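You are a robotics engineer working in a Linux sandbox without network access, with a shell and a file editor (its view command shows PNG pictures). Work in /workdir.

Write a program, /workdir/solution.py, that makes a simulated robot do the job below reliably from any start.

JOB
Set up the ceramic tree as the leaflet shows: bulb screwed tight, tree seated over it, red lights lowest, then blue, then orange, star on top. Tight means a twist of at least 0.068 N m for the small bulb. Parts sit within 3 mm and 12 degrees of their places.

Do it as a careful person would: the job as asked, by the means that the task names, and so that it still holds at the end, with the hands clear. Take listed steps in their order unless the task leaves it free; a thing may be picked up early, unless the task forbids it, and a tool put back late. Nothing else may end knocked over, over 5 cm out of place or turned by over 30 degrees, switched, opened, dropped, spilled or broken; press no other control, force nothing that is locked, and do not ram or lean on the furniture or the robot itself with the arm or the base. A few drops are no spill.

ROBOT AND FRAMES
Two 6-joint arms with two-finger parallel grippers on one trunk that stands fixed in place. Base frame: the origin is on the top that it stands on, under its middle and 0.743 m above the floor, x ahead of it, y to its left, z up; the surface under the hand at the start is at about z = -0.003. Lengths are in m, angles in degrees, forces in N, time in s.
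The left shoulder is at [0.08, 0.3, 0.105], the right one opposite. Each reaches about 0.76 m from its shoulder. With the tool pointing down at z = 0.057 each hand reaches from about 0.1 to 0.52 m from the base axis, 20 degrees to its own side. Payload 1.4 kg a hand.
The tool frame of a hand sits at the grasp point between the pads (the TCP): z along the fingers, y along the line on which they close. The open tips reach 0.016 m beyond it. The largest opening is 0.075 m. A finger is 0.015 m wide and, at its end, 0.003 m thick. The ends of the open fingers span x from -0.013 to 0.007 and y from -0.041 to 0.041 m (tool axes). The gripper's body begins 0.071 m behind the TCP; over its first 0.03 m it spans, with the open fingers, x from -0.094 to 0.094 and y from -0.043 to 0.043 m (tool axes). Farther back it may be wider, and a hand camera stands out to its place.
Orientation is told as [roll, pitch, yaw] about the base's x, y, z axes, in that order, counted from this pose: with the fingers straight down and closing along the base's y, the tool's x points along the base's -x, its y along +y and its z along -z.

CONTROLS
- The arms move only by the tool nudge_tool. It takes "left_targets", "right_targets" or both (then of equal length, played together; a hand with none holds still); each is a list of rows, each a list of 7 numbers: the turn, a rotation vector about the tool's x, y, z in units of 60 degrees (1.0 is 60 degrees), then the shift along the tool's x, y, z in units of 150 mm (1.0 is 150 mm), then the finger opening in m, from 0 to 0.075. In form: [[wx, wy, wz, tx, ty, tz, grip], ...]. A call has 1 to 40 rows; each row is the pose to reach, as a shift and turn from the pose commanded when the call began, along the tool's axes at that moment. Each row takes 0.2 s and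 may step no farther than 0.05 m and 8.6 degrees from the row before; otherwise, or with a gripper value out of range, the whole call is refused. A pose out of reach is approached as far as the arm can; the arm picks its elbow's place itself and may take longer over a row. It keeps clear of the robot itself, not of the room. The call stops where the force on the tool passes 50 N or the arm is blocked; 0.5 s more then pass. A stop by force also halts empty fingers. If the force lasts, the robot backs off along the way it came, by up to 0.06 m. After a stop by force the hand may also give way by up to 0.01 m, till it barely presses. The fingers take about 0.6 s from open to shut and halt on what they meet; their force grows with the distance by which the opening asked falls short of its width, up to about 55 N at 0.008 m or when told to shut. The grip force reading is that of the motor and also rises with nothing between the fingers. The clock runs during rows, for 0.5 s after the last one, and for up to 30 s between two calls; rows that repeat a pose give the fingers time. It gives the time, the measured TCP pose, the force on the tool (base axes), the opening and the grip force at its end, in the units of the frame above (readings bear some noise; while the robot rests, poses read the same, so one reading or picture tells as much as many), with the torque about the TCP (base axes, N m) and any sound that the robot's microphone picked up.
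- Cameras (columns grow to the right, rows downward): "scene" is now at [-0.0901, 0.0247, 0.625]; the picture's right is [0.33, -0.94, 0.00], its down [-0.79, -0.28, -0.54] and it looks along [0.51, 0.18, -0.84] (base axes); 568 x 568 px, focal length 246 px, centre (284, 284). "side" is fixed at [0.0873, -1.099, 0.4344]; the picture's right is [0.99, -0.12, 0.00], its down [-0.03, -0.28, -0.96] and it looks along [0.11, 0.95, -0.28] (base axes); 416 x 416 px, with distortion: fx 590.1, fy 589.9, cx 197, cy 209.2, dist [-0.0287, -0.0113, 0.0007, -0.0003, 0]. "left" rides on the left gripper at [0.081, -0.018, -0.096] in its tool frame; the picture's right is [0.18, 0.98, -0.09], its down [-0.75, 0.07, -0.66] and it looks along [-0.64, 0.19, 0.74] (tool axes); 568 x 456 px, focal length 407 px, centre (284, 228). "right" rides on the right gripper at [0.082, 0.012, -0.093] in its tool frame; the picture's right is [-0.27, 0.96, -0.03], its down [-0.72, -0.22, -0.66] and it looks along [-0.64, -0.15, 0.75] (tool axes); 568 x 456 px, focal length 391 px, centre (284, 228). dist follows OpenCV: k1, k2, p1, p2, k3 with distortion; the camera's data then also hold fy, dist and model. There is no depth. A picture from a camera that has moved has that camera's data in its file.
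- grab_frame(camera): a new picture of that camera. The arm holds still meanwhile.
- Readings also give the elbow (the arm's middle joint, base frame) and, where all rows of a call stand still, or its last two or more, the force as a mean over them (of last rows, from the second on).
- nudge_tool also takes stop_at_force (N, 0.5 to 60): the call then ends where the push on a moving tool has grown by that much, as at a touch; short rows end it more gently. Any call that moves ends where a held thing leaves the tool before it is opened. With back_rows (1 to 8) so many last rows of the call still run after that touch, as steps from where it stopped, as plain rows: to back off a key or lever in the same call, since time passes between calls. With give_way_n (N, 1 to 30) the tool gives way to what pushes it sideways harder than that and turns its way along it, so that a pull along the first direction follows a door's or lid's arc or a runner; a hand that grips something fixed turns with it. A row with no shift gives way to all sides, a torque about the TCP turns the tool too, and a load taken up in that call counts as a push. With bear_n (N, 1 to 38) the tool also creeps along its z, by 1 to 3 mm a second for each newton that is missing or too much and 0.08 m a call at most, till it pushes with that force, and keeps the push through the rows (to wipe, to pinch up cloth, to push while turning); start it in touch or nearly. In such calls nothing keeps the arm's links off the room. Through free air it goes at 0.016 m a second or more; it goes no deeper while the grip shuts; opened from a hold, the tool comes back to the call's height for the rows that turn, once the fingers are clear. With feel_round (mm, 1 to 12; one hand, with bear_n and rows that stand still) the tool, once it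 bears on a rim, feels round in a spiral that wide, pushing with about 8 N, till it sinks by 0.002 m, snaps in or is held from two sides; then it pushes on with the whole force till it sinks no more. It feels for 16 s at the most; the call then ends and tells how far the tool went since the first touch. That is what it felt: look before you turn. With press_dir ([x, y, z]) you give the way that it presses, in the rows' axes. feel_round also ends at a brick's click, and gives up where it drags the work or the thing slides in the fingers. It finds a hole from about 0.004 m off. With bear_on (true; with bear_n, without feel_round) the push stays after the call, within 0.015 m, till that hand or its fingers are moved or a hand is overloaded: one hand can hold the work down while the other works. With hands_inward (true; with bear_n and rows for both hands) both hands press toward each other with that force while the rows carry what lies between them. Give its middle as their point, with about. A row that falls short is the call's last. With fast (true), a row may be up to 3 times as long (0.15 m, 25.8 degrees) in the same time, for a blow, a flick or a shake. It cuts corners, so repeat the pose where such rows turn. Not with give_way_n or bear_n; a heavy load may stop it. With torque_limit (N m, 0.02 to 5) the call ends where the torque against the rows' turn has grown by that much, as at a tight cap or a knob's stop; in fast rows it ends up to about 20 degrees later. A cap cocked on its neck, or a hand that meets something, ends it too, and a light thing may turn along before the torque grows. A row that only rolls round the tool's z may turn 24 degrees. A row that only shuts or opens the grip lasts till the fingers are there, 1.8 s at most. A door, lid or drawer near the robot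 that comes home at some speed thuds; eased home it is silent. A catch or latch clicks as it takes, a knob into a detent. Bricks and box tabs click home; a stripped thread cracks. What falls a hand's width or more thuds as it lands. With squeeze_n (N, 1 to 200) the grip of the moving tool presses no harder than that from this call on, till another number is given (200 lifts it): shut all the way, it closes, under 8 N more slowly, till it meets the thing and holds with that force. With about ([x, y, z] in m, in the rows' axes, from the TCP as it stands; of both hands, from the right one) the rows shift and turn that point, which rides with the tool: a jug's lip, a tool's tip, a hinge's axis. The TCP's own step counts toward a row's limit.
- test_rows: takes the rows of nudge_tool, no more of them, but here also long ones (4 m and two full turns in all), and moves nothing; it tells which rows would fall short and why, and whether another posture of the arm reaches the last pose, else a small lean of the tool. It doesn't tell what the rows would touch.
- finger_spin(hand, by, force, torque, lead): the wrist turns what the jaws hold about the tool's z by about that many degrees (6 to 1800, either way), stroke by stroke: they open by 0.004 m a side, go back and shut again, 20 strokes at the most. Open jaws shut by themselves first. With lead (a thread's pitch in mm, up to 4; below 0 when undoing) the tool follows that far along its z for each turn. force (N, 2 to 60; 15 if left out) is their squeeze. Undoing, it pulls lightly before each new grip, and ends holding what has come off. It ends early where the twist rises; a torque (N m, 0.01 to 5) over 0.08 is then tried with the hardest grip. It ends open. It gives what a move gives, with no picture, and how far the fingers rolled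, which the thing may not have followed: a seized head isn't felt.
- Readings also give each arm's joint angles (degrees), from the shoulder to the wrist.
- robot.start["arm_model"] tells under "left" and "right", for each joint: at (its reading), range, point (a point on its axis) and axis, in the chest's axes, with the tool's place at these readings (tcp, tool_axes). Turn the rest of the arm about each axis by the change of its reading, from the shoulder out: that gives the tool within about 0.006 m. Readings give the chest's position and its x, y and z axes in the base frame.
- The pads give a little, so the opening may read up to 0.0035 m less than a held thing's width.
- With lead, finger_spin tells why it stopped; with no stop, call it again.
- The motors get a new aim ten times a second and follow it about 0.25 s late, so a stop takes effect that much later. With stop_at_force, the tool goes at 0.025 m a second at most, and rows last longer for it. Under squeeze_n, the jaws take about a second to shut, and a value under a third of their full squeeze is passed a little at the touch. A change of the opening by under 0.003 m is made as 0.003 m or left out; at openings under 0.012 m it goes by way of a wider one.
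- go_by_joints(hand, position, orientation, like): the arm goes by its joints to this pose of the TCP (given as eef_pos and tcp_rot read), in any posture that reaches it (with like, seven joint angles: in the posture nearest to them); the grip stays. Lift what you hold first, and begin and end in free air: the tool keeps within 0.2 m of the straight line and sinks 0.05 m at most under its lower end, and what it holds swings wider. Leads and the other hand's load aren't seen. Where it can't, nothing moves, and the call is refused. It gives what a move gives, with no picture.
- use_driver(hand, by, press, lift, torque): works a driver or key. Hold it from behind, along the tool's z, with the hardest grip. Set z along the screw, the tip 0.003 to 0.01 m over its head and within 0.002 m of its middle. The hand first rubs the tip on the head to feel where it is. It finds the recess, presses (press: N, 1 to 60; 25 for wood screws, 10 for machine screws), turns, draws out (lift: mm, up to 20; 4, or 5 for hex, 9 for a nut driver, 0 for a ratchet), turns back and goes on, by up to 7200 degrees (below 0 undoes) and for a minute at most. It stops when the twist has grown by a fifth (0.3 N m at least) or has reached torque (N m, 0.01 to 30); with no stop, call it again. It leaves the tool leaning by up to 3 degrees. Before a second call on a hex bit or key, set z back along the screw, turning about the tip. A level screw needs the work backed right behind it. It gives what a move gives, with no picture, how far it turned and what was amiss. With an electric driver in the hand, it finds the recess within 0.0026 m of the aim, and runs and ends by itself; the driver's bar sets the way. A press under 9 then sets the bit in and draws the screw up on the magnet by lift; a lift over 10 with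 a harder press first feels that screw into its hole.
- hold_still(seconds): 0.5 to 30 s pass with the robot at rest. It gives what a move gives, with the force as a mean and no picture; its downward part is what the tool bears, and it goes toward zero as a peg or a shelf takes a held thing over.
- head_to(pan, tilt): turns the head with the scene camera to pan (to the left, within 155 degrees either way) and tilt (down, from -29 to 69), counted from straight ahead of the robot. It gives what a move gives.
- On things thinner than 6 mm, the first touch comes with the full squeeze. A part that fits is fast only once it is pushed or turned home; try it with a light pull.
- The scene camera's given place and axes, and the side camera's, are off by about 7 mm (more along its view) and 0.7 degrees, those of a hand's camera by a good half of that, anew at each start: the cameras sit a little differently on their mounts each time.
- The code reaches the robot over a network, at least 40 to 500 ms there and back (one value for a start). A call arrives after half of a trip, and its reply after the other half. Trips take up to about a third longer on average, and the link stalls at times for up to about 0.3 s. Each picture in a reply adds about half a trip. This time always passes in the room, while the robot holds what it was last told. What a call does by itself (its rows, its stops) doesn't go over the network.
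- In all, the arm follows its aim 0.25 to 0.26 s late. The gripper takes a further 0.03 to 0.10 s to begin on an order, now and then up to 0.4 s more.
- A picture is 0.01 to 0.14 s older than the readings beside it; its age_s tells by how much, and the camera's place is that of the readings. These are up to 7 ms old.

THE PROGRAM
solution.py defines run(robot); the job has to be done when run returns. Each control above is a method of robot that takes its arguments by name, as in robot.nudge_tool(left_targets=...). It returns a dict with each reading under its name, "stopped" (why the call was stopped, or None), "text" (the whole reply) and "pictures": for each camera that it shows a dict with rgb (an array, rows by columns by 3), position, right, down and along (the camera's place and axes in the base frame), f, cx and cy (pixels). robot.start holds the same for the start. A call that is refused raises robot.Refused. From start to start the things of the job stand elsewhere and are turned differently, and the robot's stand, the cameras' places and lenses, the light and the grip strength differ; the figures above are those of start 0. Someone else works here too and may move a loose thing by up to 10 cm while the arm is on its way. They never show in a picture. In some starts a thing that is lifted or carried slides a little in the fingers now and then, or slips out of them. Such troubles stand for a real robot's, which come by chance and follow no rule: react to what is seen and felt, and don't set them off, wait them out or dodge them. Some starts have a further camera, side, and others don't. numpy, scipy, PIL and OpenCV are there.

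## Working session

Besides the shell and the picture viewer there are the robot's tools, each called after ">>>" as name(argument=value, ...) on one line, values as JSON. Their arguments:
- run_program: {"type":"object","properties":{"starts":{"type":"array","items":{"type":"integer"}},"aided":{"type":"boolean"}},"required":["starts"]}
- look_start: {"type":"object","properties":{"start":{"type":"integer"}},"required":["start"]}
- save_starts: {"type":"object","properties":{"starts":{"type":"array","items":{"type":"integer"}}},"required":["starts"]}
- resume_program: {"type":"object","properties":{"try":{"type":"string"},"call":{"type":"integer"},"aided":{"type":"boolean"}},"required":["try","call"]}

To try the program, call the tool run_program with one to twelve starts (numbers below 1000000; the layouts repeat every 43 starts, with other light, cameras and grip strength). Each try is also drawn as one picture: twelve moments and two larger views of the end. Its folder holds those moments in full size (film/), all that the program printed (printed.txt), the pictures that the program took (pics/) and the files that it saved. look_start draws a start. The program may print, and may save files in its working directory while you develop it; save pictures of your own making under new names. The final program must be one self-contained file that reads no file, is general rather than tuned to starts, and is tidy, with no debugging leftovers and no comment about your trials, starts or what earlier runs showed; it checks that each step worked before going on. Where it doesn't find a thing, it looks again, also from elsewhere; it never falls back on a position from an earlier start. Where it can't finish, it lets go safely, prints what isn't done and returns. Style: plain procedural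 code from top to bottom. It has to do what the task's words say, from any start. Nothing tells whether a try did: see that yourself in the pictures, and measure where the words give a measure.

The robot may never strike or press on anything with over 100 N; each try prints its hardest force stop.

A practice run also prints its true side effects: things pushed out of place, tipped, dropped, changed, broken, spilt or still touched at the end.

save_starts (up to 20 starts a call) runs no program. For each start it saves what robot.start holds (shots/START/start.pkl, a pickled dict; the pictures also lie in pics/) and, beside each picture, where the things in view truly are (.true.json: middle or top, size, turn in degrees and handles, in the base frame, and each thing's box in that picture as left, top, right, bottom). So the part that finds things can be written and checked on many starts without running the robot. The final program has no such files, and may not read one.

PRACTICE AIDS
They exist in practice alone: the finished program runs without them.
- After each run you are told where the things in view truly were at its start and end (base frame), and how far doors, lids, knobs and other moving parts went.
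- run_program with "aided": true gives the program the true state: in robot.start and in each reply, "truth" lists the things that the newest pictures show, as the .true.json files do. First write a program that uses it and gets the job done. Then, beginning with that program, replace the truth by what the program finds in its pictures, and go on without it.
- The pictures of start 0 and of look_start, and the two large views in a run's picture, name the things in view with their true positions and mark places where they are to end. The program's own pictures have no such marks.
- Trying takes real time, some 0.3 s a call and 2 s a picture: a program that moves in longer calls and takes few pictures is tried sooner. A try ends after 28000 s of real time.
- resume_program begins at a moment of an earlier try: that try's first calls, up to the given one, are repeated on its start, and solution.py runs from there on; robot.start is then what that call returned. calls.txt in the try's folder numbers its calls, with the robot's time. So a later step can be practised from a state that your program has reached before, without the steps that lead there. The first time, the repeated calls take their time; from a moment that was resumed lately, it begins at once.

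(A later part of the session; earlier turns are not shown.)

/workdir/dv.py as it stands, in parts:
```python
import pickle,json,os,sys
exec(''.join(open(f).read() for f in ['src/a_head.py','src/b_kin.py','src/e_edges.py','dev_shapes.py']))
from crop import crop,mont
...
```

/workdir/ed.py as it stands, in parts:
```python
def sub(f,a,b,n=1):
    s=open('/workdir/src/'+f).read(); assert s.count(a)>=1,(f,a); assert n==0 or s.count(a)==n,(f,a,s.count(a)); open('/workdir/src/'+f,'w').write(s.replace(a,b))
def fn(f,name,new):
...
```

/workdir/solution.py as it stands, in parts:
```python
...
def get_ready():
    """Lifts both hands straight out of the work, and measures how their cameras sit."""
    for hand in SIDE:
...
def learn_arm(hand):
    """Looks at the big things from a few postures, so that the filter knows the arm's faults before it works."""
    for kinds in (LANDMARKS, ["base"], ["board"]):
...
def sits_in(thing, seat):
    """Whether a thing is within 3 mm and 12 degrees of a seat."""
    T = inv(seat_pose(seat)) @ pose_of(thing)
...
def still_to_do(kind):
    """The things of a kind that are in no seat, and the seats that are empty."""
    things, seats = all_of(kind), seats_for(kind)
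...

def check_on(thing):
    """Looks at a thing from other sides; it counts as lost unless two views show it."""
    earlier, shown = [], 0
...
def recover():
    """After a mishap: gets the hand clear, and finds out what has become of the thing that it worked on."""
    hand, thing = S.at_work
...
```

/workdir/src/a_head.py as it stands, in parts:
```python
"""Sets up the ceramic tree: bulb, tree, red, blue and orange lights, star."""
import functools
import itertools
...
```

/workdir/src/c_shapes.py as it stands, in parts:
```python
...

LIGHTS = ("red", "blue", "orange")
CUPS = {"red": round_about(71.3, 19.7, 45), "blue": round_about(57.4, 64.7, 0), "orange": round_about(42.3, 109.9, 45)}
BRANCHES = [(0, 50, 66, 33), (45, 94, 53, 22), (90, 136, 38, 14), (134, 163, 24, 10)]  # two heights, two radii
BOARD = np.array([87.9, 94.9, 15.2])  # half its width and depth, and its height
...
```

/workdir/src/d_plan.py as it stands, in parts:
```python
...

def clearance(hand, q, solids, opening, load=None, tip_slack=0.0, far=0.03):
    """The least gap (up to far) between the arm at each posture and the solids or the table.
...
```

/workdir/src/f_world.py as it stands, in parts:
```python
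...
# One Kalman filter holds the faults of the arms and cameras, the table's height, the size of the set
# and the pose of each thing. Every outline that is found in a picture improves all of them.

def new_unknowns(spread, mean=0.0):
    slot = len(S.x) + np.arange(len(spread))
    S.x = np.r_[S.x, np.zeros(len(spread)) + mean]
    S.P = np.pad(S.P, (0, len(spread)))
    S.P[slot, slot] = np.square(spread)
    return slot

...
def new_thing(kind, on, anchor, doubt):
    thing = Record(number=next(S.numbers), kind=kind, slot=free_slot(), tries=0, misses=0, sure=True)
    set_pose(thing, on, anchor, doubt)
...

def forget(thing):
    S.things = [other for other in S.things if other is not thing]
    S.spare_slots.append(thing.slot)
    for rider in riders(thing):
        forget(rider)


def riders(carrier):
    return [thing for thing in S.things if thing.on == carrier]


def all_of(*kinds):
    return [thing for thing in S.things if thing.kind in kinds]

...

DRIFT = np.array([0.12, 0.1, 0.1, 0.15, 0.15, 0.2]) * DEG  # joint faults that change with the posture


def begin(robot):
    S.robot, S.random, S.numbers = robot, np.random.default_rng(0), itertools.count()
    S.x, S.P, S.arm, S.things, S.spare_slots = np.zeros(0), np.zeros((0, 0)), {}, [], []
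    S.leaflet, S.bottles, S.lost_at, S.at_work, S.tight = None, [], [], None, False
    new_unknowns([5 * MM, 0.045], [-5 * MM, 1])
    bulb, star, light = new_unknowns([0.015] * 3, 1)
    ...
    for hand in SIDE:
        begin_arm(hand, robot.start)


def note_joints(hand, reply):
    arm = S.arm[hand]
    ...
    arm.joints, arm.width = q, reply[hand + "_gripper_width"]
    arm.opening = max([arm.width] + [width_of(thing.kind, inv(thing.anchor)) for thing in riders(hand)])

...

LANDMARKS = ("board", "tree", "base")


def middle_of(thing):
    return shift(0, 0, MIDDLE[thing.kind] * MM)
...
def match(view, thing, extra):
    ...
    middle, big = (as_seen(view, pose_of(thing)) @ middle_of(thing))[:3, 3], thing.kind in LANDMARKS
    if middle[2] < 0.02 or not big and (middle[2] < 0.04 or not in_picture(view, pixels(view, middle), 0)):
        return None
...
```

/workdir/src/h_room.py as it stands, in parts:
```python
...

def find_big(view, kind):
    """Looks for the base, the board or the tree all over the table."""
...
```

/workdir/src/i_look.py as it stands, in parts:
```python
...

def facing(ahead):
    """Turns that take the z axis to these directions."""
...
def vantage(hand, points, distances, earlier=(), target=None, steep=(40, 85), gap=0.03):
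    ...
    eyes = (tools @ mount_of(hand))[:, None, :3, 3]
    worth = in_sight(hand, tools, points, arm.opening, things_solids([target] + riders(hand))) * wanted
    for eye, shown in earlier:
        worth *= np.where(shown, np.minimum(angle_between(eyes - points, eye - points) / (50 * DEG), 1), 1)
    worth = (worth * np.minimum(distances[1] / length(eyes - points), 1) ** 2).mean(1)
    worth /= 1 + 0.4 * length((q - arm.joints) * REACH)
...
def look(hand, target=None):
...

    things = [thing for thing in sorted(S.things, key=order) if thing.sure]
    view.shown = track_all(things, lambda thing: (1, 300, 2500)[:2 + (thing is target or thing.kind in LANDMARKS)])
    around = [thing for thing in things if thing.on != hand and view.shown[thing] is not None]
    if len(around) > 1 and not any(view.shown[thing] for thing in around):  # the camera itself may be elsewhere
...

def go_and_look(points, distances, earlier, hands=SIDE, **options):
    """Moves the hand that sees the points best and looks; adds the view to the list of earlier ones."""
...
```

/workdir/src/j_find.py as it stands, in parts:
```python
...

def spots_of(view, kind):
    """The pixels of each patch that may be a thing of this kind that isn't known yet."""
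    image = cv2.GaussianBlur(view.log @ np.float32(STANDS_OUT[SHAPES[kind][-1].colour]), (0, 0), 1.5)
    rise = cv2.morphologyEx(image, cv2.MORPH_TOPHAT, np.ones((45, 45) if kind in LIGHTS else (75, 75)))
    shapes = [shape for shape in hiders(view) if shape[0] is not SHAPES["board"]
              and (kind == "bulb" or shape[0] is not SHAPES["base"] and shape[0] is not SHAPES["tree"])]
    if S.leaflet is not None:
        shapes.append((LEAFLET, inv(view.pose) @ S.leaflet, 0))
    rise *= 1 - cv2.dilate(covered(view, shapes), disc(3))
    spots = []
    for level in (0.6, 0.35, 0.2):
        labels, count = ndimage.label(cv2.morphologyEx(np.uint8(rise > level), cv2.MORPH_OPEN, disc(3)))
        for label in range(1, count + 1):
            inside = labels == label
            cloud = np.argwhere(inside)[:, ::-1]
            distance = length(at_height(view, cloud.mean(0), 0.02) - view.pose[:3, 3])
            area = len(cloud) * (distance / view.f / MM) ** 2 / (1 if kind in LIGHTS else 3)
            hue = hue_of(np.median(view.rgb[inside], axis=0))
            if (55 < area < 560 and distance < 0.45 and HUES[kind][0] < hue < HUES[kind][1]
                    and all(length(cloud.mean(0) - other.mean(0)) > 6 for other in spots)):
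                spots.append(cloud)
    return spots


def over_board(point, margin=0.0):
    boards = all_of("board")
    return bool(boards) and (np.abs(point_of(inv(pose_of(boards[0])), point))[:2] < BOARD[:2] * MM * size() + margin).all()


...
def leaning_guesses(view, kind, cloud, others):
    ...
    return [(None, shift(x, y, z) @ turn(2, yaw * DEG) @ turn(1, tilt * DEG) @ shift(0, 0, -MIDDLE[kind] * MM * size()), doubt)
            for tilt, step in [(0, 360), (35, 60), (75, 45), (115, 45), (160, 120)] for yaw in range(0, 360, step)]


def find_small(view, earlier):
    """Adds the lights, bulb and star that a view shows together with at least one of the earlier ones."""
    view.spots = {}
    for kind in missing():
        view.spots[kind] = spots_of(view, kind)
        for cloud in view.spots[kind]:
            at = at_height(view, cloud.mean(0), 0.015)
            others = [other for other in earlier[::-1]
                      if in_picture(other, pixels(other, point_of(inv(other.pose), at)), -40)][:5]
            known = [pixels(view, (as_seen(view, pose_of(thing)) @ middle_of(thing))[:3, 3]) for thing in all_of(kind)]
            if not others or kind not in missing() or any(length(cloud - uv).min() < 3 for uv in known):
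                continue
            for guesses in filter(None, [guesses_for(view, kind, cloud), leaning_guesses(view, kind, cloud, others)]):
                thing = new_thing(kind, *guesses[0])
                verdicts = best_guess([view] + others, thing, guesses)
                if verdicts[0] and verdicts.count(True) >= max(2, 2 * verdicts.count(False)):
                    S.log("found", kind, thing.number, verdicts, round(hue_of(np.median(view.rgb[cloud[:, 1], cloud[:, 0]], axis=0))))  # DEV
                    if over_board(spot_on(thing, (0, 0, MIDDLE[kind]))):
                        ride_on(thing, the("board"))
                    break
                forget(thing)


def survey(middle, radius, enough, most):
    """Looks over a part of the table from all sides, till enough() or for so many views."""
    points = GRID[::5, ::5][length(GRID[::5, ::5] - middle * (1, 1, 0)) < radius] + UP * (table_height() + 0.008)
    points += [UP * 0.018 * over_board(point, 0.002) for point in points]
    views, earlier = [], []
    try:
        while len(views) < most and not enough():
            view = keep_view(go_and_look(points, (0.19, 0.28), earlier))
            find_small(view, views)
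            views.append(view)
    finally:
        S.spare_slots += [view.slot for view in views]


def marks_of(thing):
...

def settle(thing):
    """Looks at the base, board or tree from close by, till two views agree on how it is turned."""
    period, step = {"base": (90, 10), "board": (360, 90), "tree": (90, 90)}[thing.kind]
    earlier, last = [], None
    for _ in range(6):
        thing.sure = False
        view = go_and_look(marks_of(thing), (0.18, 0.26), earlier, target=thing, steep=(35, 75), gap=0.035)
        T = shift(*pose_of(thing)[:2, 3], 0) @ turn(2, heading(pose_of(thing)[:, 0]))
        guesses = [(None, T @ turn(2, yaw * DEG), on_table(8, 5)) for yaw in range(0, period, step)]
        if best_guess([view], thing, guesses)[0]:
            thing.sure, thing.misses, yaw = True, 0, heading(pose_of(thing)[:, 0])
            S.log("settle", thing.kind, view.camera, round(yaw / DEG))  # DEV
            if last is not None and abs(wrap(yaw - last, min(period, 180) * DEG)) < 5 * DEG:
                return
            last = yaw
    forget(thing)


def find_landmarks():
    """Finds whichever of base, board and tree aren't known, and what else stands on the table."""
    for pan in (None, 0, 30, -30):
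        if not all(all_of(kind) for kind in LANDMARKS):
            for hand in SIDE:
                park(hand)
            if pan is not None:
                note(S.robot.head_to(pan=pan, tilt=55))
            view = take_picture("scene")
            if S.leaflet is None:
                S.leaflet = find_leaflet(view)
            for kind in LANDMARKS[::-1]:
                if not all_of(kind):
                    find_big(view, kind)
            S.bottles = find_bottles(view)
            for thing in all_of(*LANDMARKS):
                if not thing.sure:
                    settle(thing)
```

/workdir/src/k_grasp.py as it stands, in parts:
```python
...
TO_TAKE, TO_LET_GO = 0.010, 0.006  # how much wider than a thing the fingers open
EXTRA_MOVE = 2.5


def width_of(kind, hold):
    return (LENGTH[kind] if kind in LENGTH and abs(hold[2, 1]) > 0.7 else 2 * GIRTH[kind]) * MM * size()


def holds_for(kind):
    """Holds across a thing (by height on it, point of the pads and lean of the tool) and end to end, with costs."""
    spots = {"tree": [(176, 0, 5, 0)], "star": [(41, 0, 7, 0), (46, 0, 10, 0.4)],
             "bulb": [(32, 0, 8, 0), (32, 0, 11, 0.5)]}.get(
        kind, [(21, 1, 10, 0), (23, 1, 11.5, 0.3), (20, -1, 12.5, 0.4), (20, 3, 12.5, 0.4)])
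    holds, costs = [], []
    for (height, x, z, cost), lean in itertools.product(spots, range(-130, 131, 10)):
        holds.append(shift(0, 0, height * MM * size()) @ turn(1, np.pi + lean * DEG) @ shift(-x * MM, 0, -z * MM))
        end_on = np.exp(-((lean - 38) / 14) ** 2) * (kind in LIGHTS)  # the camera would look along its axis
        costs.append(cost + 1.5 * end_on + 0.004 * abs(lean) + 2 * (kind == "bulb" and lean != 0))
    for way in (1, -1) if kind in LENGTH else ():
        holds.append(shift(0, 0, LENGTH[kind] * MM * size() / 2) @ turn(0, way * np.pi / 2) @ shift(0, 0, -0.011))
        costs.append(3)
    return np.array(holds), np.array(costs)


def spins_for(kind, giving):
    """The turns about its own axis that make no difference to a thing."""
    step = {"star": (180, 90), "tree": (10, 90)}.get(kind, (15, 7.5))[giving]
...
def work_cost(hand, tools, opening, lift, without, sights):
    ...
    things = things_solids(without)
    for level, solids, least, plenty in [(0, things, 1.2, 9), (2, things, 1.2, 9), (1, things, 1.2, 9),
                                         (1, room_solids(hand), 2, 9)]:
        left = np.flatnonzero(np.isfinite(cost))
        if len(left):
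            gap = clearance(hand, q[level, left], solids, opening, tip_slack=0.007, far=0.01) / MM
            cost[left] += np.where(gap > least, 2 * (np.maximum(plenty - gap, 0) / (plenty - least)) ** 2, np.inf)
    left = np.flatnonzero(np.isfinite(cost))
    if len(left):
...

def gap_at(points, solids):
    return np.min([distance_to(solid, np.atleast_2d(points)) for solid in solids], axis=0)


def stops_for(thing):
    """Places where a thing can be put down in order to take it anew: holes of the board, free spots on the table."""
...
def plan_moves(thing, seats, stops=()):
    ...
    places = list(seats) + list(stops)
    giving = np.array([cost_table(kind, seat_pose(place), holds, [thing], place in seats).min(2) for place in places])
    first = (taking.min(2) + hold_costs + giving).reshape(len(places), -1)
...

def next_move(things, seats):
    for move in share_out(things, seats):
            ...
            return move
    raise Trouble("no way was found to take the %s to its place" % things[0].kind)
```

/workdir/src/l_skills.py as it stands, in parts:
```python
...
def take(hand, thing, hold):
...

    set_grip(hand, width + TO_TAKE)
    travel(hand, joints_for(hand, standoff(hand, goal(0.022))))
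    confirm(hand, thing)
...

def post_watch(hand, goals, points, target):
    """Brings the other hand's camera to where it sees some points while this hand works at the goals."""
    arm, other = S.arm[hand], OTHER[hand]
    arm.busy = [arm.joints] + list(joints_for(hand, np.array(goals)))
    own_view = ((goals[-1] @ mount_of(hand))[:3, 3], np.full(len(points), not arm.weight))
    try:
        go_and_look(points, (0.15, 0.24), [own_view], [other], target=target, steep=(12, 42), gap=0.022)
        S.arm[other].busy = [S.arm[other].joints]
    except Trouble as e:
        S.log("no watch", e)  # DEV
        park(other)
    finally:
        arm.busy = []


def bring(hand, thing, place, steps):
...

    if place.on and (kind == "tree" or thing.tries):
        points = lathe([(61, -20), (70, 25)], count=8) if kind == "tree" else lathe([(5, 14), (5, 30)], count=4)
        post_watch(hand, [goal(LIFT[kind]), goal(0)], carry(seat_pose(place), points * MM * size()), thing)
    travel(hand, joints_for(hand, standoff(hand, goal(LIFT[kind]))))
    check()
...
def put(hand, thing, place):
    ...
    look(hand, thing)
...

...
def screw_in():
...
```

```bash
cd /workdir && cp -r src src_016 && python - <<'EOF'
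from ed import *
# ---- world: the big things always exist, but may be "away"
sub('f_world.py','thing = Record(number=next(S.numbers), kind=kind, slot=free_slot(), tries=0, misses=0, sure=True)',
    'thing = Record(kind=kind, slot=free_slot(), tries=0, misses=0, sure=True, checked=True)\n    thing.number = next(S.numbers)  # DEV')
fn('f_world.py','forget','''
def forget(thing):
    """The base, board and tree are only put far away, with all that is on them, till they are found again."""
    if thing.kind in LANDMARKS:
        set_pose(thing, None, AWAY @ turn(2, heading(pose_of(thing)[:, 0])), 0.0)
    else:
        S.things.remove(thing)
        S.spare_slots.append(thing.slot)


def is_away(thing):
    return length(pose_of(thing)[:3, 3]) > 2
''')
sub('f_world.py','''LANDMARKS = ("board", "tree", "base")


def middle_of''','def middle_of')
sub('f_world.py','''improves all of them.

''','''improves all of them.

LANDMARKS = ("base", "tree", "board")
AWAY = shift(-5, 0, 0)
DRIFT = np.array([0.12, 0.1, 0.1, 0.15, 0.15, 0.2]) * DEG  # joint faults that change with the posture


''')
sub('f_world.py','''DRIFT = np.array([0.12, 0.1, 0.1, 0.15, 0.15, 0.2]) * DEG  # joint faults that change with the posture


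def begin(''','def begin(')
sub('f_world.py','''    S.robot, S.random, S.numbers = robot, np.random.default_rng(0), itertools.count()
''','''    S.robot, S.random = robot, np.random.default_rng(0)
    S.numbers = itertools.count()  # DEV
''')
sub('f_world.py','''    S.leaflet, S.bottles, S.lost_at, S.at_work, S.tight = None, [], [], None, False
''','''    S.leaflet, S.bottles, S.lost_at, S.at_work = None, [], [], None
    S.surveyed = S.tight = S.inspected = False
''')
sub('f_world.py','''        begin_arm(hand, robot.start)
''','''        begin_arm(hand, robot.start)
    for kind in LANDMARKS:
        new_thing(kind, None, AWAY, 0.0)
''')
sub('f_world.py','if middle[2] < 0.02 or not big and (middle[2] < 0.04 or not in_picture(view, pixels(view, middle), 0)):',
  'if is_away(thing) or middle[2] < (0.02 if big else 0.04) or not (big or in_picture(view, pixels(view, middle), 0)):')
# ---- room
fn('h_room.py','find_big','''
def find_big(view, thing):
    """Looks for the base, the board or the tree all over the table."""
    if thing.kind == "base":
        yaw = heading(pose_of(thing)[:, 0])
        guesses = [shift(*at) @ turn(2, yaw) for at in best_places(blob_score(view, "white", 0.012, 0.045, 0.078), 6)]
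    elif thing.kind == "board":
        guesses = [shift(*at) @ turn(2, yaw * DEG) for yaw in range(0, 360, 18)
                   for at in best_places(blob_score(view, "wood", 0.012, 0.065, 0.145), 2)]
    else:
        guesses = tree_guesses(view)
    fit, T = best_fit(view, SHAPES[thing.kind], guesses, on_table(16, 7) + doubt_of(np.array([0, 0, 12]), 0.5))
    S.log("find_big", thing.kind, fit and fit.share, fit and T[:2, 3] / MM)  # DEV
    if fit is not None and fit.share > (0.45 if thing.kind == "tree" else 0.55):
        set_pose(thing, None, T, on_table(15, 5))
        track(view, thing)
        thing.sure = False
''')
# ---- looking
sub('i_look.py','''    worth = in_sight(hand, tools, points, arm.opening, things_solids([target] + riders(hand))) * wanted
    for eye, shown in earlier:
        worth *= np.where(shown, np.minimum(angle_between(eyes - points, eye - points) / (50 * DEG), 1), 1)
''','''    worth = in_sight(hand, tools, points, arm.opening, screens(hand, target)) * wanted
    for eye, shown in earlier:
        worth *= np.where(shown, np.minimum(1.3 * np.sin(angle_between(eyes - points, eye - points)), 1), 1)
''')
sub('i_look.py','''def facing(ahead):''','''def screens(hand, target):
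    """The solids that may come between a hand's camera and a thing."""
    other, solids = S.arm[OTHER[hand]], things_solids([target] + riders(hand))
    if other.busy:
        solids += [rod(at, at, r) for at, r in zip(*robot_balls(OTHER[hand], other.busy[-1], other.opening))]
    return solids


def facing(ahead):''')
fn('i_look.py','go_and_look','''
def go_and_look(points, distances, earlier, target=None, hands=SIDE, **options):
    """Moves the empty hand that sees the points best and looks; adds the view to the list of earlier ones."""
    for attempts_left in (2, 1, 0):
        offers = {hand: vantage(hand, points, distances, earlier, target, **options) for hand in hands if not riders(hand)}
        hand = max(offers, key=lambda name: offers[name][1])
        try:
            if offers[hand][1] <= 0:
                raise Trouble("no place to look from")
            travel(hand, offers[hand][0])
            break
        except Trouble:
            if not attempts_left:
                raise
            distances = distances[0], 1.25 * distances[1]
    shown = in_sight(hand, tool_at(hand)[None], points, S.arm[hand].opening, screens(hand, target))[0]
    earlier.append((camera_at(hand)[:3, 3], shown))
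    return look(hand, target)
''')
sub('i_look.py','''    things = [thing for thing in sorted(S.things, key=order) if thing.sure]
    view.shown = track_all(things, lambda thing: (1, 300, 2500)[:2 + (thing is target or thing.kind in LANDMARKS)])
''','''    unsure = [thing for thing in S.things if not thing.sure]
    things = [thing for thing in sorted(S.things, key=order) if thing not in unsure and thing.on not in unsure]
    view.shown = track_all(things, lambda thing: (1, 300, 2500)[:2 + (thing is target or thing.kind in LANDMARKS)])
''')
# ---- finding
fn('j_find.py','spots_of','''
def spots_of(view, kind):
    """The pixels of each patch that may be a thing of this kind that isn't known yet."""
    image = cv2.GaussianBlur(view.log @ np.float32(STANDS_OUT[SHAPES[kind][-1].colour]), (0, 0), 1.5)
    rise = cv2.morphologyEx(image, cv2.MORPH_TOPHAT, np.ones((45, 45) if kind in LIGHTS else (75, 75)))
    grounds = [SHAPES[name] for name in (("board",) if kind == "bulb" else LANDMARKS)]
    shapes = [shape for shape in hiders(view) if shape[0] not in grounds]
    if S.leaflet is not None:
        shapes.append((LEAFLET, inv(view.pose) @ S.leaflet, 0))
    rise *= 1 - cv2.dilate(covered(view, shapes), disc(3))
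    spots = []
    for level in (0.6, 0.35, 0.2):
        labels, count = ndimage.label(cv2.morphologyEx(np.uint8(rise > level), cv2.MORPH_OPEN, disc(3)))
        for label in range(1, count + 1):
            inside = labels == label
            cloud = np.argwhere(inside)[:, ::-1]
            places = np.array([at_height(view, cloud.mean(0), z) for z in np.arange(0.02, 0.26, 0.02)])
            possible = np.r_[True, gap_at(places[1:], solids_of(the("tree"))) < 0.03]  # on the table or on the tree
            distance = length(places - view.pose[:3, 3])
            area = len(cloud) * (distance / view.f / MM) ** 2 / (1 if kind in LIGHTS else 3)
            if ((possible & (area > 55) & (area < 560) & (distance < 0.45)).any()
                    and HUES[kind][0] < hue_of(np.median(view.rgb[inside], axis=0)) < HUES[kind][1]
                    and all(length(cloud.mean(0) - other.mean(0)) > 6 for other in spots)):
                spots.append(cloud)
    return spots
''')
fn('j_find.py','over_board','''
def over_board(point, margin=0.0):
    return (np.abs(point_of(inv(pose_of(the("board"))), point))[:2] < BOARD[:2] * MM * size() + margin).all()
''')
sub('j_find.py','(115, 45), (160, 120)]','(105, 45)]')
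fn('j_find.py','find_small','''
def find_small(view, earlier):
    """Adds the lights, bulb and star that a view shows together with at least one of the earlier ones."""
    view.spots = {}
    for kind in missing():
        view.spots[kind] = spots_of(view, kind)
        for cloud in view.spots[kind]:
            known = [pixels(view, (as_seen(view, pose_of(thing)) @ middle_of(thing))[:3, 3]) for thing in all_of(kind)]
            if kind in missing() and all(length(cloud - uv).min() > 3 for uv in known):
                if not add_small(view, earlier, kind, guesses_for(view, kind, cloud)):
                    add_small(view, earlier, kind, leaning_guesses(view, kind, cloud, earlier))


def add_small(view, earlier, kind, guesses):
    """Adds a thing if a view and most of the earlier ones bear out one of the guesses."""
    if not guesses:
        return False
    at = point_of(guesses[0][1], (0, 0, MIDDLE[kind] * MM))
    others = [other for other in earlier[::-1] if in_picture(other, pixels(other, point_of(inv(other.pose), at)), -40)]
    if not others:
        return False
    thing = new_thing(kind, *guesses[0])
    before = S.x.copy(), S.P.copy()
    verdicts = best_guess([view] + others[:5], thing, guesses)
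    on_its_tip = pose_of(thing)[2, 2] < -0.6
    if not verdicts[0] or verdicts.count(True) < max(2, 2 * verdicts.count(False)) or on_its_tip:
        S.x, S.P = before
        forget(thing)
        return False
    S.log("found", kind, thing.number, verdicts, pose_of(thing)[:3, 3] / MM, "tilt", round(angle_between(pose_of(thing)[:3, 2], UP) / DEG))  # DEV
    middle = spot_on(thing, (0, 0, MIDDLE[kind]))
    if over_board(middle):
        ride_on(thing, the("board"))
    elif middle[2] > 0.04 and gap_at(middle, solids_of(the("tree"))) < 0.04:
        ride_on(thing, the("tree"))
    return True
''')
sub('j_find.py','''    views, earlier = [], []
    try:''','''    if length((pose_of(the("tree"))[:3, 3] - middle)[:2]) < radius and the("tree").on:
        points = np.r_[points, marks_of(the("tree")) + UP * 0.015]
    views, earlier = [], []
    try:''')
fn('j_find.py','settle','''
def settle(thing):
    """Looks at the base, board or tree from close by, till two views agree on how it is turned."""
    period, yaws = {"base": (90, range(-40, 50, 10)), "board": (180, (0, 90, 180, 270)), "tree": (90, [0])}[thing.kind]
    earlier, last = [], None
    for _ in range(6):
        thing.sure = False
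        view = go_and_look(marks_of(thing), (0.18, 0.26), earlier, thing, steep=(35, 75), gap=0.035)
        T = shift(*pose_of(thing)[:2, 3], 0) @ turn(2, heading(pose_of(thing)[:, 0]))
        if best_guess([view], thing, [(None, T @ turn(2, yaw * DEG), on_table(8, 5)) for yaw in yaws])[0]:
            yaw = heading(pose_of(thing)[:, 0])
            S.log("settle", thing.kind, view.camera, round(yaw / DEG))  # DEV
            if last is not None and abs(wrap(yaw - last, period * DEG)) < 5 * DEG:
                for each in [thing] + riders(thing):
                    each.sure, each.misses = True, 0
                return
            last = yaw
    forget(thing)
''')
fn('j_find.py','find_landmarks','''
def find_landmarks():
    """Finds whichever of base, board and tree aren't known, and what else stands on the table."""
    things = all_of(*LANDMARKS)
    for pan in (None, 0, 30, -30):
        if any(is_away(thing) for thing in things):
            for hand in SIDE:
                park(hand)
            if pan is not None:
                note(S.robot.head_to(pan=pan, tilt=55))
            view = take_picture("scene")
            if S.leaflet is None:
                S.leaflet = find_leaflet(view)
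            for thing in filter(is_away, things):
                find_big(view, thing)
            S.bottles = find_bottles(view)
        for thing in things:
            if not (thing.sure or is_away(thing) or is_away(the("tree"))):
                settle(thing)
    for thing in filter(is_away, things):
        raise Trouble("the %s was not found" % thing.kind)
''')
fn('k_grasp.py','gap_at','')
sub('d_plan.py','def clearance(','''def gap_at(points, solids):
    return np.min([distance_to(solid, np.atleast_2d(points)) for solid in solids], axis=0)


def clearance(''')
# ---- grasps
sub('k_grasp.py','EXTRA_MOVE = 2.5\n','STAR_SPAN = 44.1  # between its two side points\nEXTRA_MOVE, AWKWARD = 2.5, 12\n')
fn('k_grasp.py','width_of','''
def width_of(kind, hold):
    if kind == "star" and abs(hold[0, 1]) > 0.7:
        return STAR_SPAN * MM * size()
    return (LENGTH[kind] if kind in LENGTH and abs(hold[2, 1]) > 0.7 else 2 * GIRTH[kind]) * MM * size()
''')
fn('k_grasp.py','holds_for','''
def holds_for(kind):
    """Holds across a thing, with each lean of the tool, and end to end, with their costs."""
    spots = {  # height on the thing, turn about it, x and z of the point between the pads, cost
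        "tree": [(176, 0, 0, 5, 0)], "bulb": [(32, 0, 0, 8, 0), (32, 0, 0, 11, 0.5)],
        "star": [(41, 0, 0, 7, 0), (46, 0, 0, 10, 0.4), (45.7, 90, 1, 11.5, 3)],
    }.get(kind, [(21, 0, 1, 10, 0), (23, 0, 1, 11.5, 0.3), (25, 0, 1, 12.5, 1.2), (20, 0, -1, 12.5, 0.4), (20, 0, 3, 12.5, 0.4)])
    holds, costs = [], []
    for (height, spin, x, z, cost), lean in itertools.product(spots, range(-130, 131, 10)):
        holds.append(shift(0, 0, height * MM * size()) @ turn(2, spin * DEG) @ turn(1, np.pi + lean * DEG)
                     @ shift(-x * MM, 0, -z * MM))
        end_on = np.exp(-((lean - 38) / 14) ** 2) * (kind in LIGHTS)  # the camera would look along its axis
        costs.append(cost + 1.5 * end_on + 0.004 * abs(lean) + 2 * (kind == "bulb" and lean != 0))
    for way in (1, -1) if kind in LENGTH else ():
        holds.append(shift(0, 0, LENGTH[kind] * MM * size() / 2) @ turn(0, way * np.pi / 2) @ shift(0, 0, -0.011))
        costs.append(3)
    return np.array(holds), np.array(costs)
''')
sub('k_grasp.py','''    for level, solids, least, plenty in [(0, things, 1.2, 9), (2, things, 1.2, 9), (1, things, 1.2, 9),
                                         (1, room_solids(hand), 2, 9)]:
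        left = np.flatnonzero(np.isfinite(cost))
        if len(left):
            gap = clearance(hand, q[level, left], solids, opening, tip_slack=0.007, far=0.01) / MM
            cost[left] += np.where(gap > least, 2 * (np.maximum(plenty - gap, 0) / (plenty - least)) ** 2, np.inf)
''','''    for level, solids in [(0, things), (2, things), (1, things), (1, room_solids(hand))]:
        left = np.flatnonzero(np.isfinite(cost))
        if len(left):
            gap = clearance(hand, q[level, left], solids, opening, tip_slack=0.007, far=0.01) / MM
            cost[left] += np.where(gap > -1.5, (np.maximum(9 - gap, 0) / 5.5) ** 2 + AWKWARD * (gap < 1.2), np.inf)
''')
fn('k_grasp.py','stops_for','''
def free_spots(thing):
    """Places on the table where there is room for a thing."""
    spots = GRID[::3, ::3].reshape(-1, 3)
    spots = spots[(spots[:, 0] > 0.14) & (length(spots) < 0.5) & (length((spots - pose_of(thing)[:3, 3])[:, :2]) < 0.35)]
    solids = things_solids([thing]) + room_solids("left") + room_solids("right")
    return spots[gap_at(spots + UP * (table_height() + 0.01), solids) > (0.09 if thing.kind == "tree" else 0.05)]


def stops_for(thing):
    """Places where a thing can be put down in order to take it anew: holes of the board, free spots on the table."""
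    kind, board, stops = thing.kind, the("board"), []
    for x, y, z in {"tree": [], "bulb": [BULB_HOLE], "star": HOLES + [STAR_HOLE]}.get(kind, HOLES):
        if gap_at(spot_on(board, (x, y, z + 10)), things_solids([thing, board])) > 0.016:
            stops.append(Record(name=None, on=board, anchor=shift(x * MM, y * MM, (z - STEM[-1][1]) * MM)))
    lying = shift(0, 0, GIRTH[kind] * MM * size()) @ turn(0, np.pi / 2) @ shift(0, 0, -MIDDLE[kind] * MM)
    for x, y, _ in S.random.permutation(free_spots(thing))[:24]:
        T = shift(x, y, 0) @ turn(2, S.random.uniform(0, 2 * np.pi))
        stops.append(Record(name=None, on=None, anchor=T if kind == "tree" else T @ lying))
    return stops
''')
sub('k_grasp.py','''    giving = np.array([cost_table(kind, seat_pose(place), holds, [thing], place in seats).min(2) for place in places])''',
'''    giving = np.array([cost_table(kind, seat_pose(place), holds, [thing], bool(place.name)).min(2) for place in places])''')
fn('k_grasp.py','next_move','''
def taking_cost(thing, without=()):
    holds, hold_costs = holds_for(thing.kind)
    return (cost_table(thing.kind, pose_of(thing), holds, [thing, *without], False).min((0, 2)) + hold_costs).min()


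def apart(a, b):
    """The level distance between two poses."""
    return length((a - b)[:2, 3])


def move_aside(thing, other, distance):
    """The cheapest move that takes a thing this far from another one."""
    stops = [stop for stop in stops_for(thing) if apart(seat_pose(stop), pose_of(other)) > distance
             and apart(seat_pose(stop), pose_of(the("base"))) > 0.15]
    moves = plan_moves(thing, stops) if stops else []
    return min(moves, key=lambda move: move.cost + EXTRA_MOVE * (move.to.on is None), default=Record(cost=np.inf))


def next_move(things, seats):
    """The next move toward filling the seats; where none is good, one that makes room."""
    moves = []
    for move in share_out(things, seats):
        if move.cost > 4.5:
            move = plan_moves(move.thing, [move.seat], stops_for(move.thing))[0]
        if move.cost < AWKWARD:
            return move
        moves.append(move)
    for thing in things if things[0].on not in SIDE else ():
        reach = {other: 0.2 if other.kind == "tree" else 0.08 for other in all_of(*ORDER)
                 if other is not thing and other.on in (None, the("board"))}
        near = sorted((other for other in reach if apart(pose_of(other), pose_of(thing)) < reach[other]),
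                      key=lambda other: apart(pose_of(other), pose_of(thing)) / reach[other])
        if taking_cost(thing, near) < taking_cost(thing) - EXTRA_MOVE:
            for other in near:
                move = move_aside(other, thing, reach[other])
                if move.cost < AWKWARD:
                    return move
    return min(moves, key=lambda move: move.cost)


def move_for_tree():
    """Seats the tree, but first takes away what would then be hard to get at under its branches."""
    tree, seat = the("tree"), seats_for("tree")[0]
    near = [thing for thing in all_of("star", *LIGHTS) if apart(pose_of(thing), seat_pose(seat)) < 0.15]
    if tree.on is None:
        before, tree.on, tree.anchor = tree.anchor, seat.on, seat.anchor
        hemmed_in = [thing for thing in near if taking_cost(thing) > 3]
        tree.on, tree.anchor = None, before
        for thing in hemmed_in:
            move = move_aside(thing, seat.on, 0.15)
            if move.cost < AWKWARD:
                return move
    return next_move([tree], [seat])
''')
sub('c_shapes.py','LIGHTS = ("red", "blue", "orange")\n','LIGHTS = ("red", "blue", "orange")\nORDER = ("bulb", "tree") + LIGHTS + ("star",)\n')
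# ---- skills
fn('l_skills.py','post_watch','''
def post_watch(hand, goals, points, target):
    """Brings the other hand's camera to where it sees some points while this hand works at the goals."""
    arm, other, big = S.arm[hand], OTHER[hand], target.kind == "tree"
    arm.busy = [arm.joints] + list(joints_for(hand, np.array(goals)))
    own_view = ((goals[-1] @ mount_of(hand))[:3, 3], np.full(len(points), not big))
    try:
        go_and_look(points, (0.15, 0.24) if big else (0.13, 0.2), [own_view], target, steep=(10, 45), gap=0.022)
        S.arm[other].busy = [S.arm[other].joints]
    except Trouble as e:
        S.log("no watch", e)  # DEV
        park(other)
    finally:
        arm.busy = []
''')
sub('l_skills.py','''    if place.on and (kind == "tree" or thing.tries):
        points = lathe([(61, -20), (70, 25)], count=8) if kind == "tree" else lathe([(5, 14), (5, 30)], count=4)
        post_watch(hand, [goal(LIFT[kind]), goal(0)], carry(seat_pose(place), points * MM * size()), thing)
''','''    level_view = angle_between((goal(0) @ mount_of(hand) - seat_pose(place))[:3, 3], UP) > 48 * DEG
    if place.on and (kind == "tree" or level_view or thing.tries):
        points = lathe([(61, -20), (70, 25)], count=8) if kind == "tree" else lathe([(4, 13), (4, 23)], count=4)
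        post_watch(hand, [goal(LIFT[kind]), goal(0), goal(0.015)], carry(seat_pose(place), points * MM * size()), thing)
''')
sub('l_skills.py','''    set_pose(thing, place.on, place.anchor @ spin, doubt)
    look(hand, thing)
''','''    set_pose(thing, place.on, place.anchor @ spin, doubt)
    thing.checked = not place.name
    views_of(hand, thing)
''')
fn('l_skills.py','confirm','''
def views_of(hand, thing):
    """Looks with a hand, and with the other one if that is watching; tells what each made of the thing."""
    return [look(eye, thing).shown[thing] for eye in (OTHER[hand], hand) if eye == hand or S.arm[eye].busy]


def confirm(hand, thing):
    """Looks, and makes sure that the pictures don't speak against the thing being where it should be."""
    if thing.on == hand and not is_holding(hand, thing):
        raise Trouble("the %s has left the fingers" % thing.kind)
    verdicts = views_of(hand, thing)
    if False in verdicts and True not in verdicts:
        raise Trouble("the %s is not seen where it was" % thing.kind)
''')
sub('l_skills.py','''    set_grip(hand, width + TO_TAKE)
    travel(hand, joints_for(hand, standoff(hand, goal(0.022))))''','''    thing.taken_from = pose_of(thing)
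    set_grip(hand, width + TO_TAKE)
    travel(hand, joints_for(hand, standoff(hand, goal(0.022))))''')
sub('l_skills.py','''def carry_out(move):
    hand, thing = move.hand, move.thing
''','''def put_aside(hand, thing):
    """Sets a held thing down on the table, without relying on how exactly it sits in the fingers."""
    spots, load = free_spots(thing), load_of(hand)
    if not len(spots):
        raise Trouble("there is no room for the %s on the table" % thing.kind)
    if thing.kind == "tree":
        low = hold_on(thing)
    else:
        low = shift(0, 0, max((load[:, 2] + load[:, 3]).max(), 0.024)) @ turn(1, np.pi)
    tools = shift(*(spots + UP * table_height()).T)[:, None] @ turn(2, np.arange(0, 360, 20) * DEG) @ low
    cost = work_cost(hand, tools, S.arm[hand].opening + TO_TAKE, 0.03, [thing], spots[:1])
    cost += 8 * length(spots - thing.taken_from[:3, 3])[:, None]
    cost += 40 * np.maximum(0.18 - length(spots - pose_of(the("base"))[:3, 3]), 0)[:, None]
    T = tools[np.unravel_index(cost.argmin(), cost.shape)]
    S.log("put aside", thing.kind, T[:3, 3] / MM, cost.min())  # DEV
    travel(hand, joints_for(hand, shift(0, 0, 0.03) @ T))
    glide(hand, T, False, 0.12)
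    let_go(hand, thing, None)
    lift_off(hand, 0.04)


def carry_out(move):
    hand, thing, S.inspected = move.hand, move.thing, False
''')
sub('l_skills.py','''        twist = twist_on(hand, 6 if hard else 2) - idle
''','''        twist = twist_on(hand, 2) - idle
        if twist > 0.04:
            twist = twist_on(hand, 6) - idle
''')
sub('l_skills.py','if hard and twist > TIGHT + 0.05','if twist > TIGHT + 0.05',2)
sub('l_skills.py','''    lift_off(hand, 0.03)
    S.at_work = None
''','''    if not S.tight:
        raise Trouble("the bulb does not get tight")
    lift_off(hand, 0.03)
    S.at_work = None
''')
EOF
cat > src/z_run.py <<'EOF'


# ---------------------------------------------------------------- the job

def get_ready():
    """Lifts both hands straight out of the work, and measures how their cameras sit."""
    for hand in SIDE:
        reset_aim(hand)
        raised = S.arm[hand].joints + np.array([0, -25, -3, 0, 0, 0]) * DEG
        raised[3] = 86 * DEG
        follow(hand, [raised, parked(hand)], pace=0.7)
        for opening in (0.04, 0.075):
            set_grip(hand, opening)
            find_fingers(hand)


def learn_arm(hand):
    """Looks at the big things from a few postures, so that the filter knows the arm's faults before it works."""
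    for kinds in (LANDMARKS, ["base"], ["board"]):
        points = np.concatenate([marks_of(the(kind)) for kind in kinds])
        with contextlib.suppress(Trouble):
            go_and_look(points, (0.19, 0.28), [], hands=[hand], gap=0.04)


def sits_in(thing, seat):
    """Whether a thing is within 3 mm and 12 degrees of a seat."""
    T = inv(seat_pose(seat)) @ pose_of(thing)
    if thing.kind == "bulb":  # anywhere along its thread
        T[2, 3] -= np.clip(T[2, 3], -0.009, 0.002)
    turned = abs(wrap(heading(T[:, 0]), np.pi / 2)) if thing.kind in ("star", "tree") else 0
    return thing.on not in SIDE and length(T[:3, 3]) < 0.003 and np.hypot(angle_between(T[:3, 2], UP), turned) < 12 * DEG


def still_to_do(kind):
    """The things of a kind that are in no seat, and the seats that are empty."""
    things, seats = all_of(kind), seats_for(kind)
    return ([thing for thing in things if not any(sits_in(thing, seat) for seat in seats)],
            [seat for seat in seats if not any(sits_in(thing, seat) for thing in things)])


def lose(thing):
    """Gives up a thing's place, so that it is searched for anew."""
    S.log("lost", thing.kind, thing.number)  # DEV
    if thing.kind in LANDMARKS:
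        for hand in SIDE:
            park(hand)
    else:
        S.lost_at.append(pose_of(thing)[:3, 3])
    forget(thing)


def check_on(thing):
    """Looks at a thing from other sides; it counts as lost unless two views show it."""
    tree, earlier, shown = the("tree"), [], 0
    thing.checked, thing.misses = True, 0
    if thing.kind in LANDMARKS and not (tree.on and thing in (tree, tree.on)):
        return lose(thing)
    unsettle(thing, 400 * wobble(thing) + doubt_of(2, 2, middle_of(thing)) * (thing is tree))
    while len(earlier) < 3 + shown and shown < 2:
        shown += bool(go_and_look(marks_of(thing), (0.16, 0.24), earlier, thing, steep=(25, 75)).shown[thing])
    S.log("check_on", thing.kind, thing.number, shown, len(earlier))  # DEV
    if shown < 2 and not riders(thing) and not (thing.kind == "bulb" and S.tight):
        lose(thing)
    thing.misses = 0


def search():
    """Looks for missing things: where one was lost, round the board, then all over the table."""
    for place in S.lost_at[::-1]:
        survey(place, 0.14, 7)
    survey(pose_of(the("board"))[:3, 3], 0.17, 3 if S.lost_at else 10)
    S.lost_at = []
    survey(np.array([0.3, 0, 0]), 0.5, 30)


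def inspect():
    """Looks round the tree till each light and the star has been seen once more."""
    unseen, earlier = all_of("star", *LIGHTS), []
    points = np.array([spot_on(thing, (0, 0, 1.8 * MIDDLE[thing.kind])) for thing in unseen])
    while unseen and len(earlier) < 5:
        shown = go_and_look(points, (0.17, 0.26), earlier, steep=(25, 80)).shown
        unseen = [thing for thing in unseen if not shown[thing]]
    S.log("inspect", len(earlier), [thing.number for thing in unseen])  # DEV
    for thing in unseen:
        check_on(thing)
    S.inspected = True


def recover():
    """After a mishap: gets the hand clear, and finds out what has become of the thing that it worked on."""
    hand, thing = S.at_work
    arm, S.at_work = S.arm[hand], None
    thing.tries += 1
    if thing.on == hand and not is_holding(hand, thing):
        ride_on(thing, None)
        arm.weight = 0.0
    if thing.on == hand:
        unsettle(thing, 200 * wobble(thing))
    else:
        thing.misses = MISSES
        if arm.grip == 0:
            set_grip(hand, max(arm.width + TO_TAKE, 0.022))
    try:
        lift_off(hand, LIFT[thing.kind] if thing.on == hand else 0.022)
    finally:
        S.arm[OTHER[hand]].busy = []


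MISSES = 3  # so many pictures in a row against a thing's place call for a closer look


def take_stock():
    """Finds all things at first, and later those that aren't where they were."""
    for thing in all_of(*LANDMARKS):
        if thing.misses >= MISSES:
            check_on(thing)
    find_landmarks()
    for thing in list(S.things):
        if thing.misses >= MISSES and thing.kind not in LANDMARKS:
            check_on(thing)
    if not S.surveyed:
        for hand in SIDE:
            learn_arm(hand)
    if S.lost_at or not S.surveyed:
        S.surveyed = True
        search()


def go_on_with(thing):
    """After a mishap with a thing that is still held: tries once more to seat it, or sets it down to begin anew."""
    seats = still_to_do(thing.kind)[1]
    due = next(kind for kind in ORDER if still_to_do(kind)[1])
    if thing.kind == due != "tree" and thing.tries % 3 and thing.misses < MISSES and seats[0].on.misses < 2:
        move = next_move([thing], seats)
        if move.cost < AWKWARD:
            return carry_out(move)
    put_aside(thing.on, thing)
    thing.misses = MISSES


def do_next():
    """Does the next piece of the job; False if there is none that can be done."""
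    for thing in riders("left") + riders("right"):
        go_on_with(thing)
        return True
    take_stock()
    for kind in ORDER:
        loose, seats = still_to_do(kind)
        doubtful = [thing for thing in loose if not thing.checked]
        if doubtful:
            check_on(doubtful[0])
        elif seats and loose:
            move = move_for_tree() if kind == "tree" else next_move(loose, seats)
            if not np.isfinite(move.cost):
                lose(move.thing)
                raise Trouble("no way was found to take the %s to its place" % kind)
            if move.to.name == ("tree", 0) and not move.thing.on:
                settle(the("base"))
            if not is_away(the("base")):
                carry_out(move)
        elif seats:
            search()
            return kind not in missing()
        elif kind == "bulb" and not S.tight:
            screw_in()
        else:
            continue
        return True
    if S.inspected:
        return False
    inspect()
    return True


def finish():
    """Sets down what is held, takes the hands away, and tells what isn't done."""
    for hand in SIDE:
        with contextlib.suppress(Trouble):
            for thing in riders(hand):
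                put_aside(hand, thing)
    for hand in SIDE:
        with contextlib.suppress(Trouble):
            park(hand)
    undone = ["%d x %s not in place" % (len(still_to_do(kind)[1]), kind) for kind in ORDER if still_to_do(kind)[1]]
    undone += ["bulb not tight"] * (not S.tight)
    print("Not done: " + ", ".join(undone) if undone else "The tree is set up.")


def run(robot):
    begin(robot)
    get_ready()
    mishaps = 0
    for _ in range(70):
        S.snap("next")  # DEV
        try:
            if S.at_work:
                recover()
            if mishaps == 7 or not do_next():
                break
            mishaps = 0
        except (Trouble, robot.Refused) as trouble:
            S.log("TROUBLE", trouble)  # DEV
            print("Mishap:", trouble)
            mishaps = min(mishaps + 1, 7)
    finish()
EOF
python - <<'EOF'
import sys; sys.path.insert(0,'/workdir')
from ed import *
sub('a_head.py','import functools','import contextlib\nimport functools')
sub('j_find.py','''def survey(middle, radius, enough, most):
    """Looks over a part of the table from all sides, till enough() or for so many views."""''','''def survey(middle, radius, most):
    """Looks over a part of the table from all sides, till nothing is missing or for so many views."""''')
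sub('j_find.py','while len(views) < most and not enough():','while len(views) < most and len(points) and missing():')
EOF
./mk.sh; cat shots/0/pics/000_scene.true.json | head -c 1500; ls shots/0 shots/0/pics
```

```text
{"time_s": 0.0, "things": [{"name": "tree base", "centre": [0.239, 0.14, 0.02], "size": [0.129, 0.129, 0.045], "yaw": -154.0, "tilt": 0, "foot_top_z": [-0.003, 0.042], "box": [261, 282, 306, 321]}, {"name": "ceramic tree", "centre": [0.225, 0.35, 0.095], "size": [0.137, 0.137, 0.196], "yaw": 28.0, "tilt": 0, "foot_top_z": [-0.003, 0.193], "box": [210, 248, 240, 303]}, {"name": "peg light", "centre": [0.24, -0.165, 0.023], "size": [0.014, 0.014, 0.041], "yaw": -95.0, "tilt": 0, "foot_top_z": [0.002, 0.043], "box": [389, 328, 396, 336]}, {"name": "peg light", "centre": [0.282, -0.119, 0.023], "size": [0.014, 0.014, 0.041], "yaw": 138.0, "tilt": 0, "foot_top_z": [0.002, 0.043], "box": [374, 309, 380, 317]}, {"name": "peg light", "centre": [0.409, -0.08, 0.018], "size": [0.014, 0.014, 0.041], "yaw": -46.0, "tilt": 0, "foot_top_z": [-0.003, 0.038]}, {"name": "peg light", "centre": [0.364, -0.218, 0.004], "size": [0.014, 0.014, 0.041], "yaw": -178.0, "tilt": 90, "foot_top_z": [-0.004, 0.012], "box": [406, 300, 421, 306]}, {"name": "peg light", "centre": [0.301, -0.232, 0.004], "size": [0.014, 0.014, 0.041], "yaw": 156.0, "tilt": 90, "foot_top_z": [-0.005, 0.013], "box": [410, 318, 424, 328]}, {"name": "peg light", "centre": [0.271, 0.036, 0.004], "size": [0.014, 0.014, 0.041], "yaw": -178.0, "tilt": 90, "foot_top_z": [-0.004, 0.012], "box": [314, 299, 328, 305]}, {"name": "peg light", "centre": [0.265, -0.241, 0.004], "size": [0.014, 0.014, 0.041], "yaw": 1.0, "tilt": 90, "foot_topshots/0:
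pics
start.pkl

shots/0/pics:
000_left.json
000_left.png
000_left.true.json
000_right.json
000_right.png
000_right.true.json
000_scene.json
000_scene.png
000_scene.true.json
000_side.json
000_side.png
000_side.true.json
```

```bash
cd /workdir && python - <<'EOF'
from ed import *
sub('z_run.py','''            if move.to.name == ("tree", 0) and not move.thing.on:
                settle(the("base"))
            if not is_away(the("base")):
                carry_out(move)
''','''            carry_out(move)
''')
sub('z_run.py','''    put_aside(thing.on, thing)
    thing.misses = MISSES
''','''    put_aside(thing.on, thing)
    thing.misses = MISSES
    the("base").sure &= thing.kind != "tree"
''')
sub('l_skills.py','''        raise Trouble("the bulb does not get tight")
''','''        raise Trouble("the bulb does not get tight")
    base.sure = False  # it may have turned with the bulb
''')
sub('l_skills.py','''    spots, load = free_spots(thing), load_of(hand)
''','''    spots, load, S.at_work = free_spots(thing), load_of(hand), (hand, thing)
''')
sub('l_skills.py','''    lift_off(hand, 0.04)
''','''    lift_off(hand, 0.04)
    S.at_work = None
''')
EOF
./mk.sh; python - <<'EOF'
from cmp import *
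load('runs/016_start26/snap_0059.pkl'); tr=truth_of(26)
for t in S.things:
    c=spot_on(t,(0,0,CZ.get(t.kind,19.4))); u=min(tr,key=lambda u:length(c-u['centre']))
    T=pose_of(t); print(t.kind,u['name'],u['yaw'],u['tilt'],round(heading(T[:,0] if T[2,2]>.7 else T[:,2])/DEG),(c-u['centre'])/MM)
print(set(u['name'] for n in range(30) if os.path.exists(f'shots/{n}') for u in truth_of(n)))
print([u for u in tr if 'leaf' in u['name']], S.leaflet)
EOF
```

```text
base tree base 76.0 0 76 [ 4.07  6.66 -0.4 ]
tree ceramic tree -60.0 0 30 [4.35 8.09 1.48]
board peg light 69.0 0 -85 [-17.26 -19.2  -18.16]
star star 128.0 0 127 [ 3.41  4.38 -1.21]
red peg light 69.0 0 0 [ 3.12  5.04 -1.44]
blue peg light -87.0 90 3 [ 3.38  4.86 -0.9 ]
blue peg light -143.0 90 126 [ 3.03  6.04 -0.44]
blue peg light 7.0 90 -83 [ 2.13  4.42 -1.07]
blue peg light -57.0 0 0 [ 1.84  5.27 -1.23]
orange peg light -123.0 0 86 [ 3.61  4.69 -0.49]
bulb small bulb -148.0 0 0 [ 3.2   5.67 -1.47]
red peg light 88.0 90 -2 [ 3.27  4.8  -0.98]
red peg light -71.0 0 0 [ 2.74  4.66 -1.37]
red peg light -53.0 0 0 [ 2.55  5.35 -1.32]
orange peg light 4.0 90 -86 [ 1.31  4.46 -1.02]
orange peg light 11.0 90 101 [ 2.34  5.63 -0.9 ]
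orange peg light 126.0 90 -143 [ 2.24  6.44 -0.88]
{'peg light', 'ceramic tree', 'tree base', 'small bulb', 'peg board', 'air freshener can', 'star', 'tree leaflet'}
[] [[ 0.99 -0.1   0.    0.44]
 [ 0.1   0.99  0.    0.26]
 [ 0.    0.    1.   -0.  ]
 [ 0.    0.    0.    1.  ]]
```

```bash
cd /workdir && ls runs/016_start26/pics | wc -l; ls runs/016_start26/pics | head -5; du -sh runs/016_start26/rec.pkl runs/016_start26/pics runs/016_start26/snap_0059.pkl; free -m; ls runs/016_start26 | grep -v '^v\|snap'
```

```text
588
000_left.json
000_left.png
000_right.json
000_right.png
000_scene.json
93M	runs/016_start26/rec.pkl
90M	runs/016_start26/pics
13M	runs/016_start26/snap_0059.pkl
               total        used        free      shared  buff/cache   available
Mem:            3983         376        3424          13         412        3607
Swap:              0           0           0
calls.txt
film
film.png
log.txt
pics
printed.txt
rec.pkl
solution.py
```

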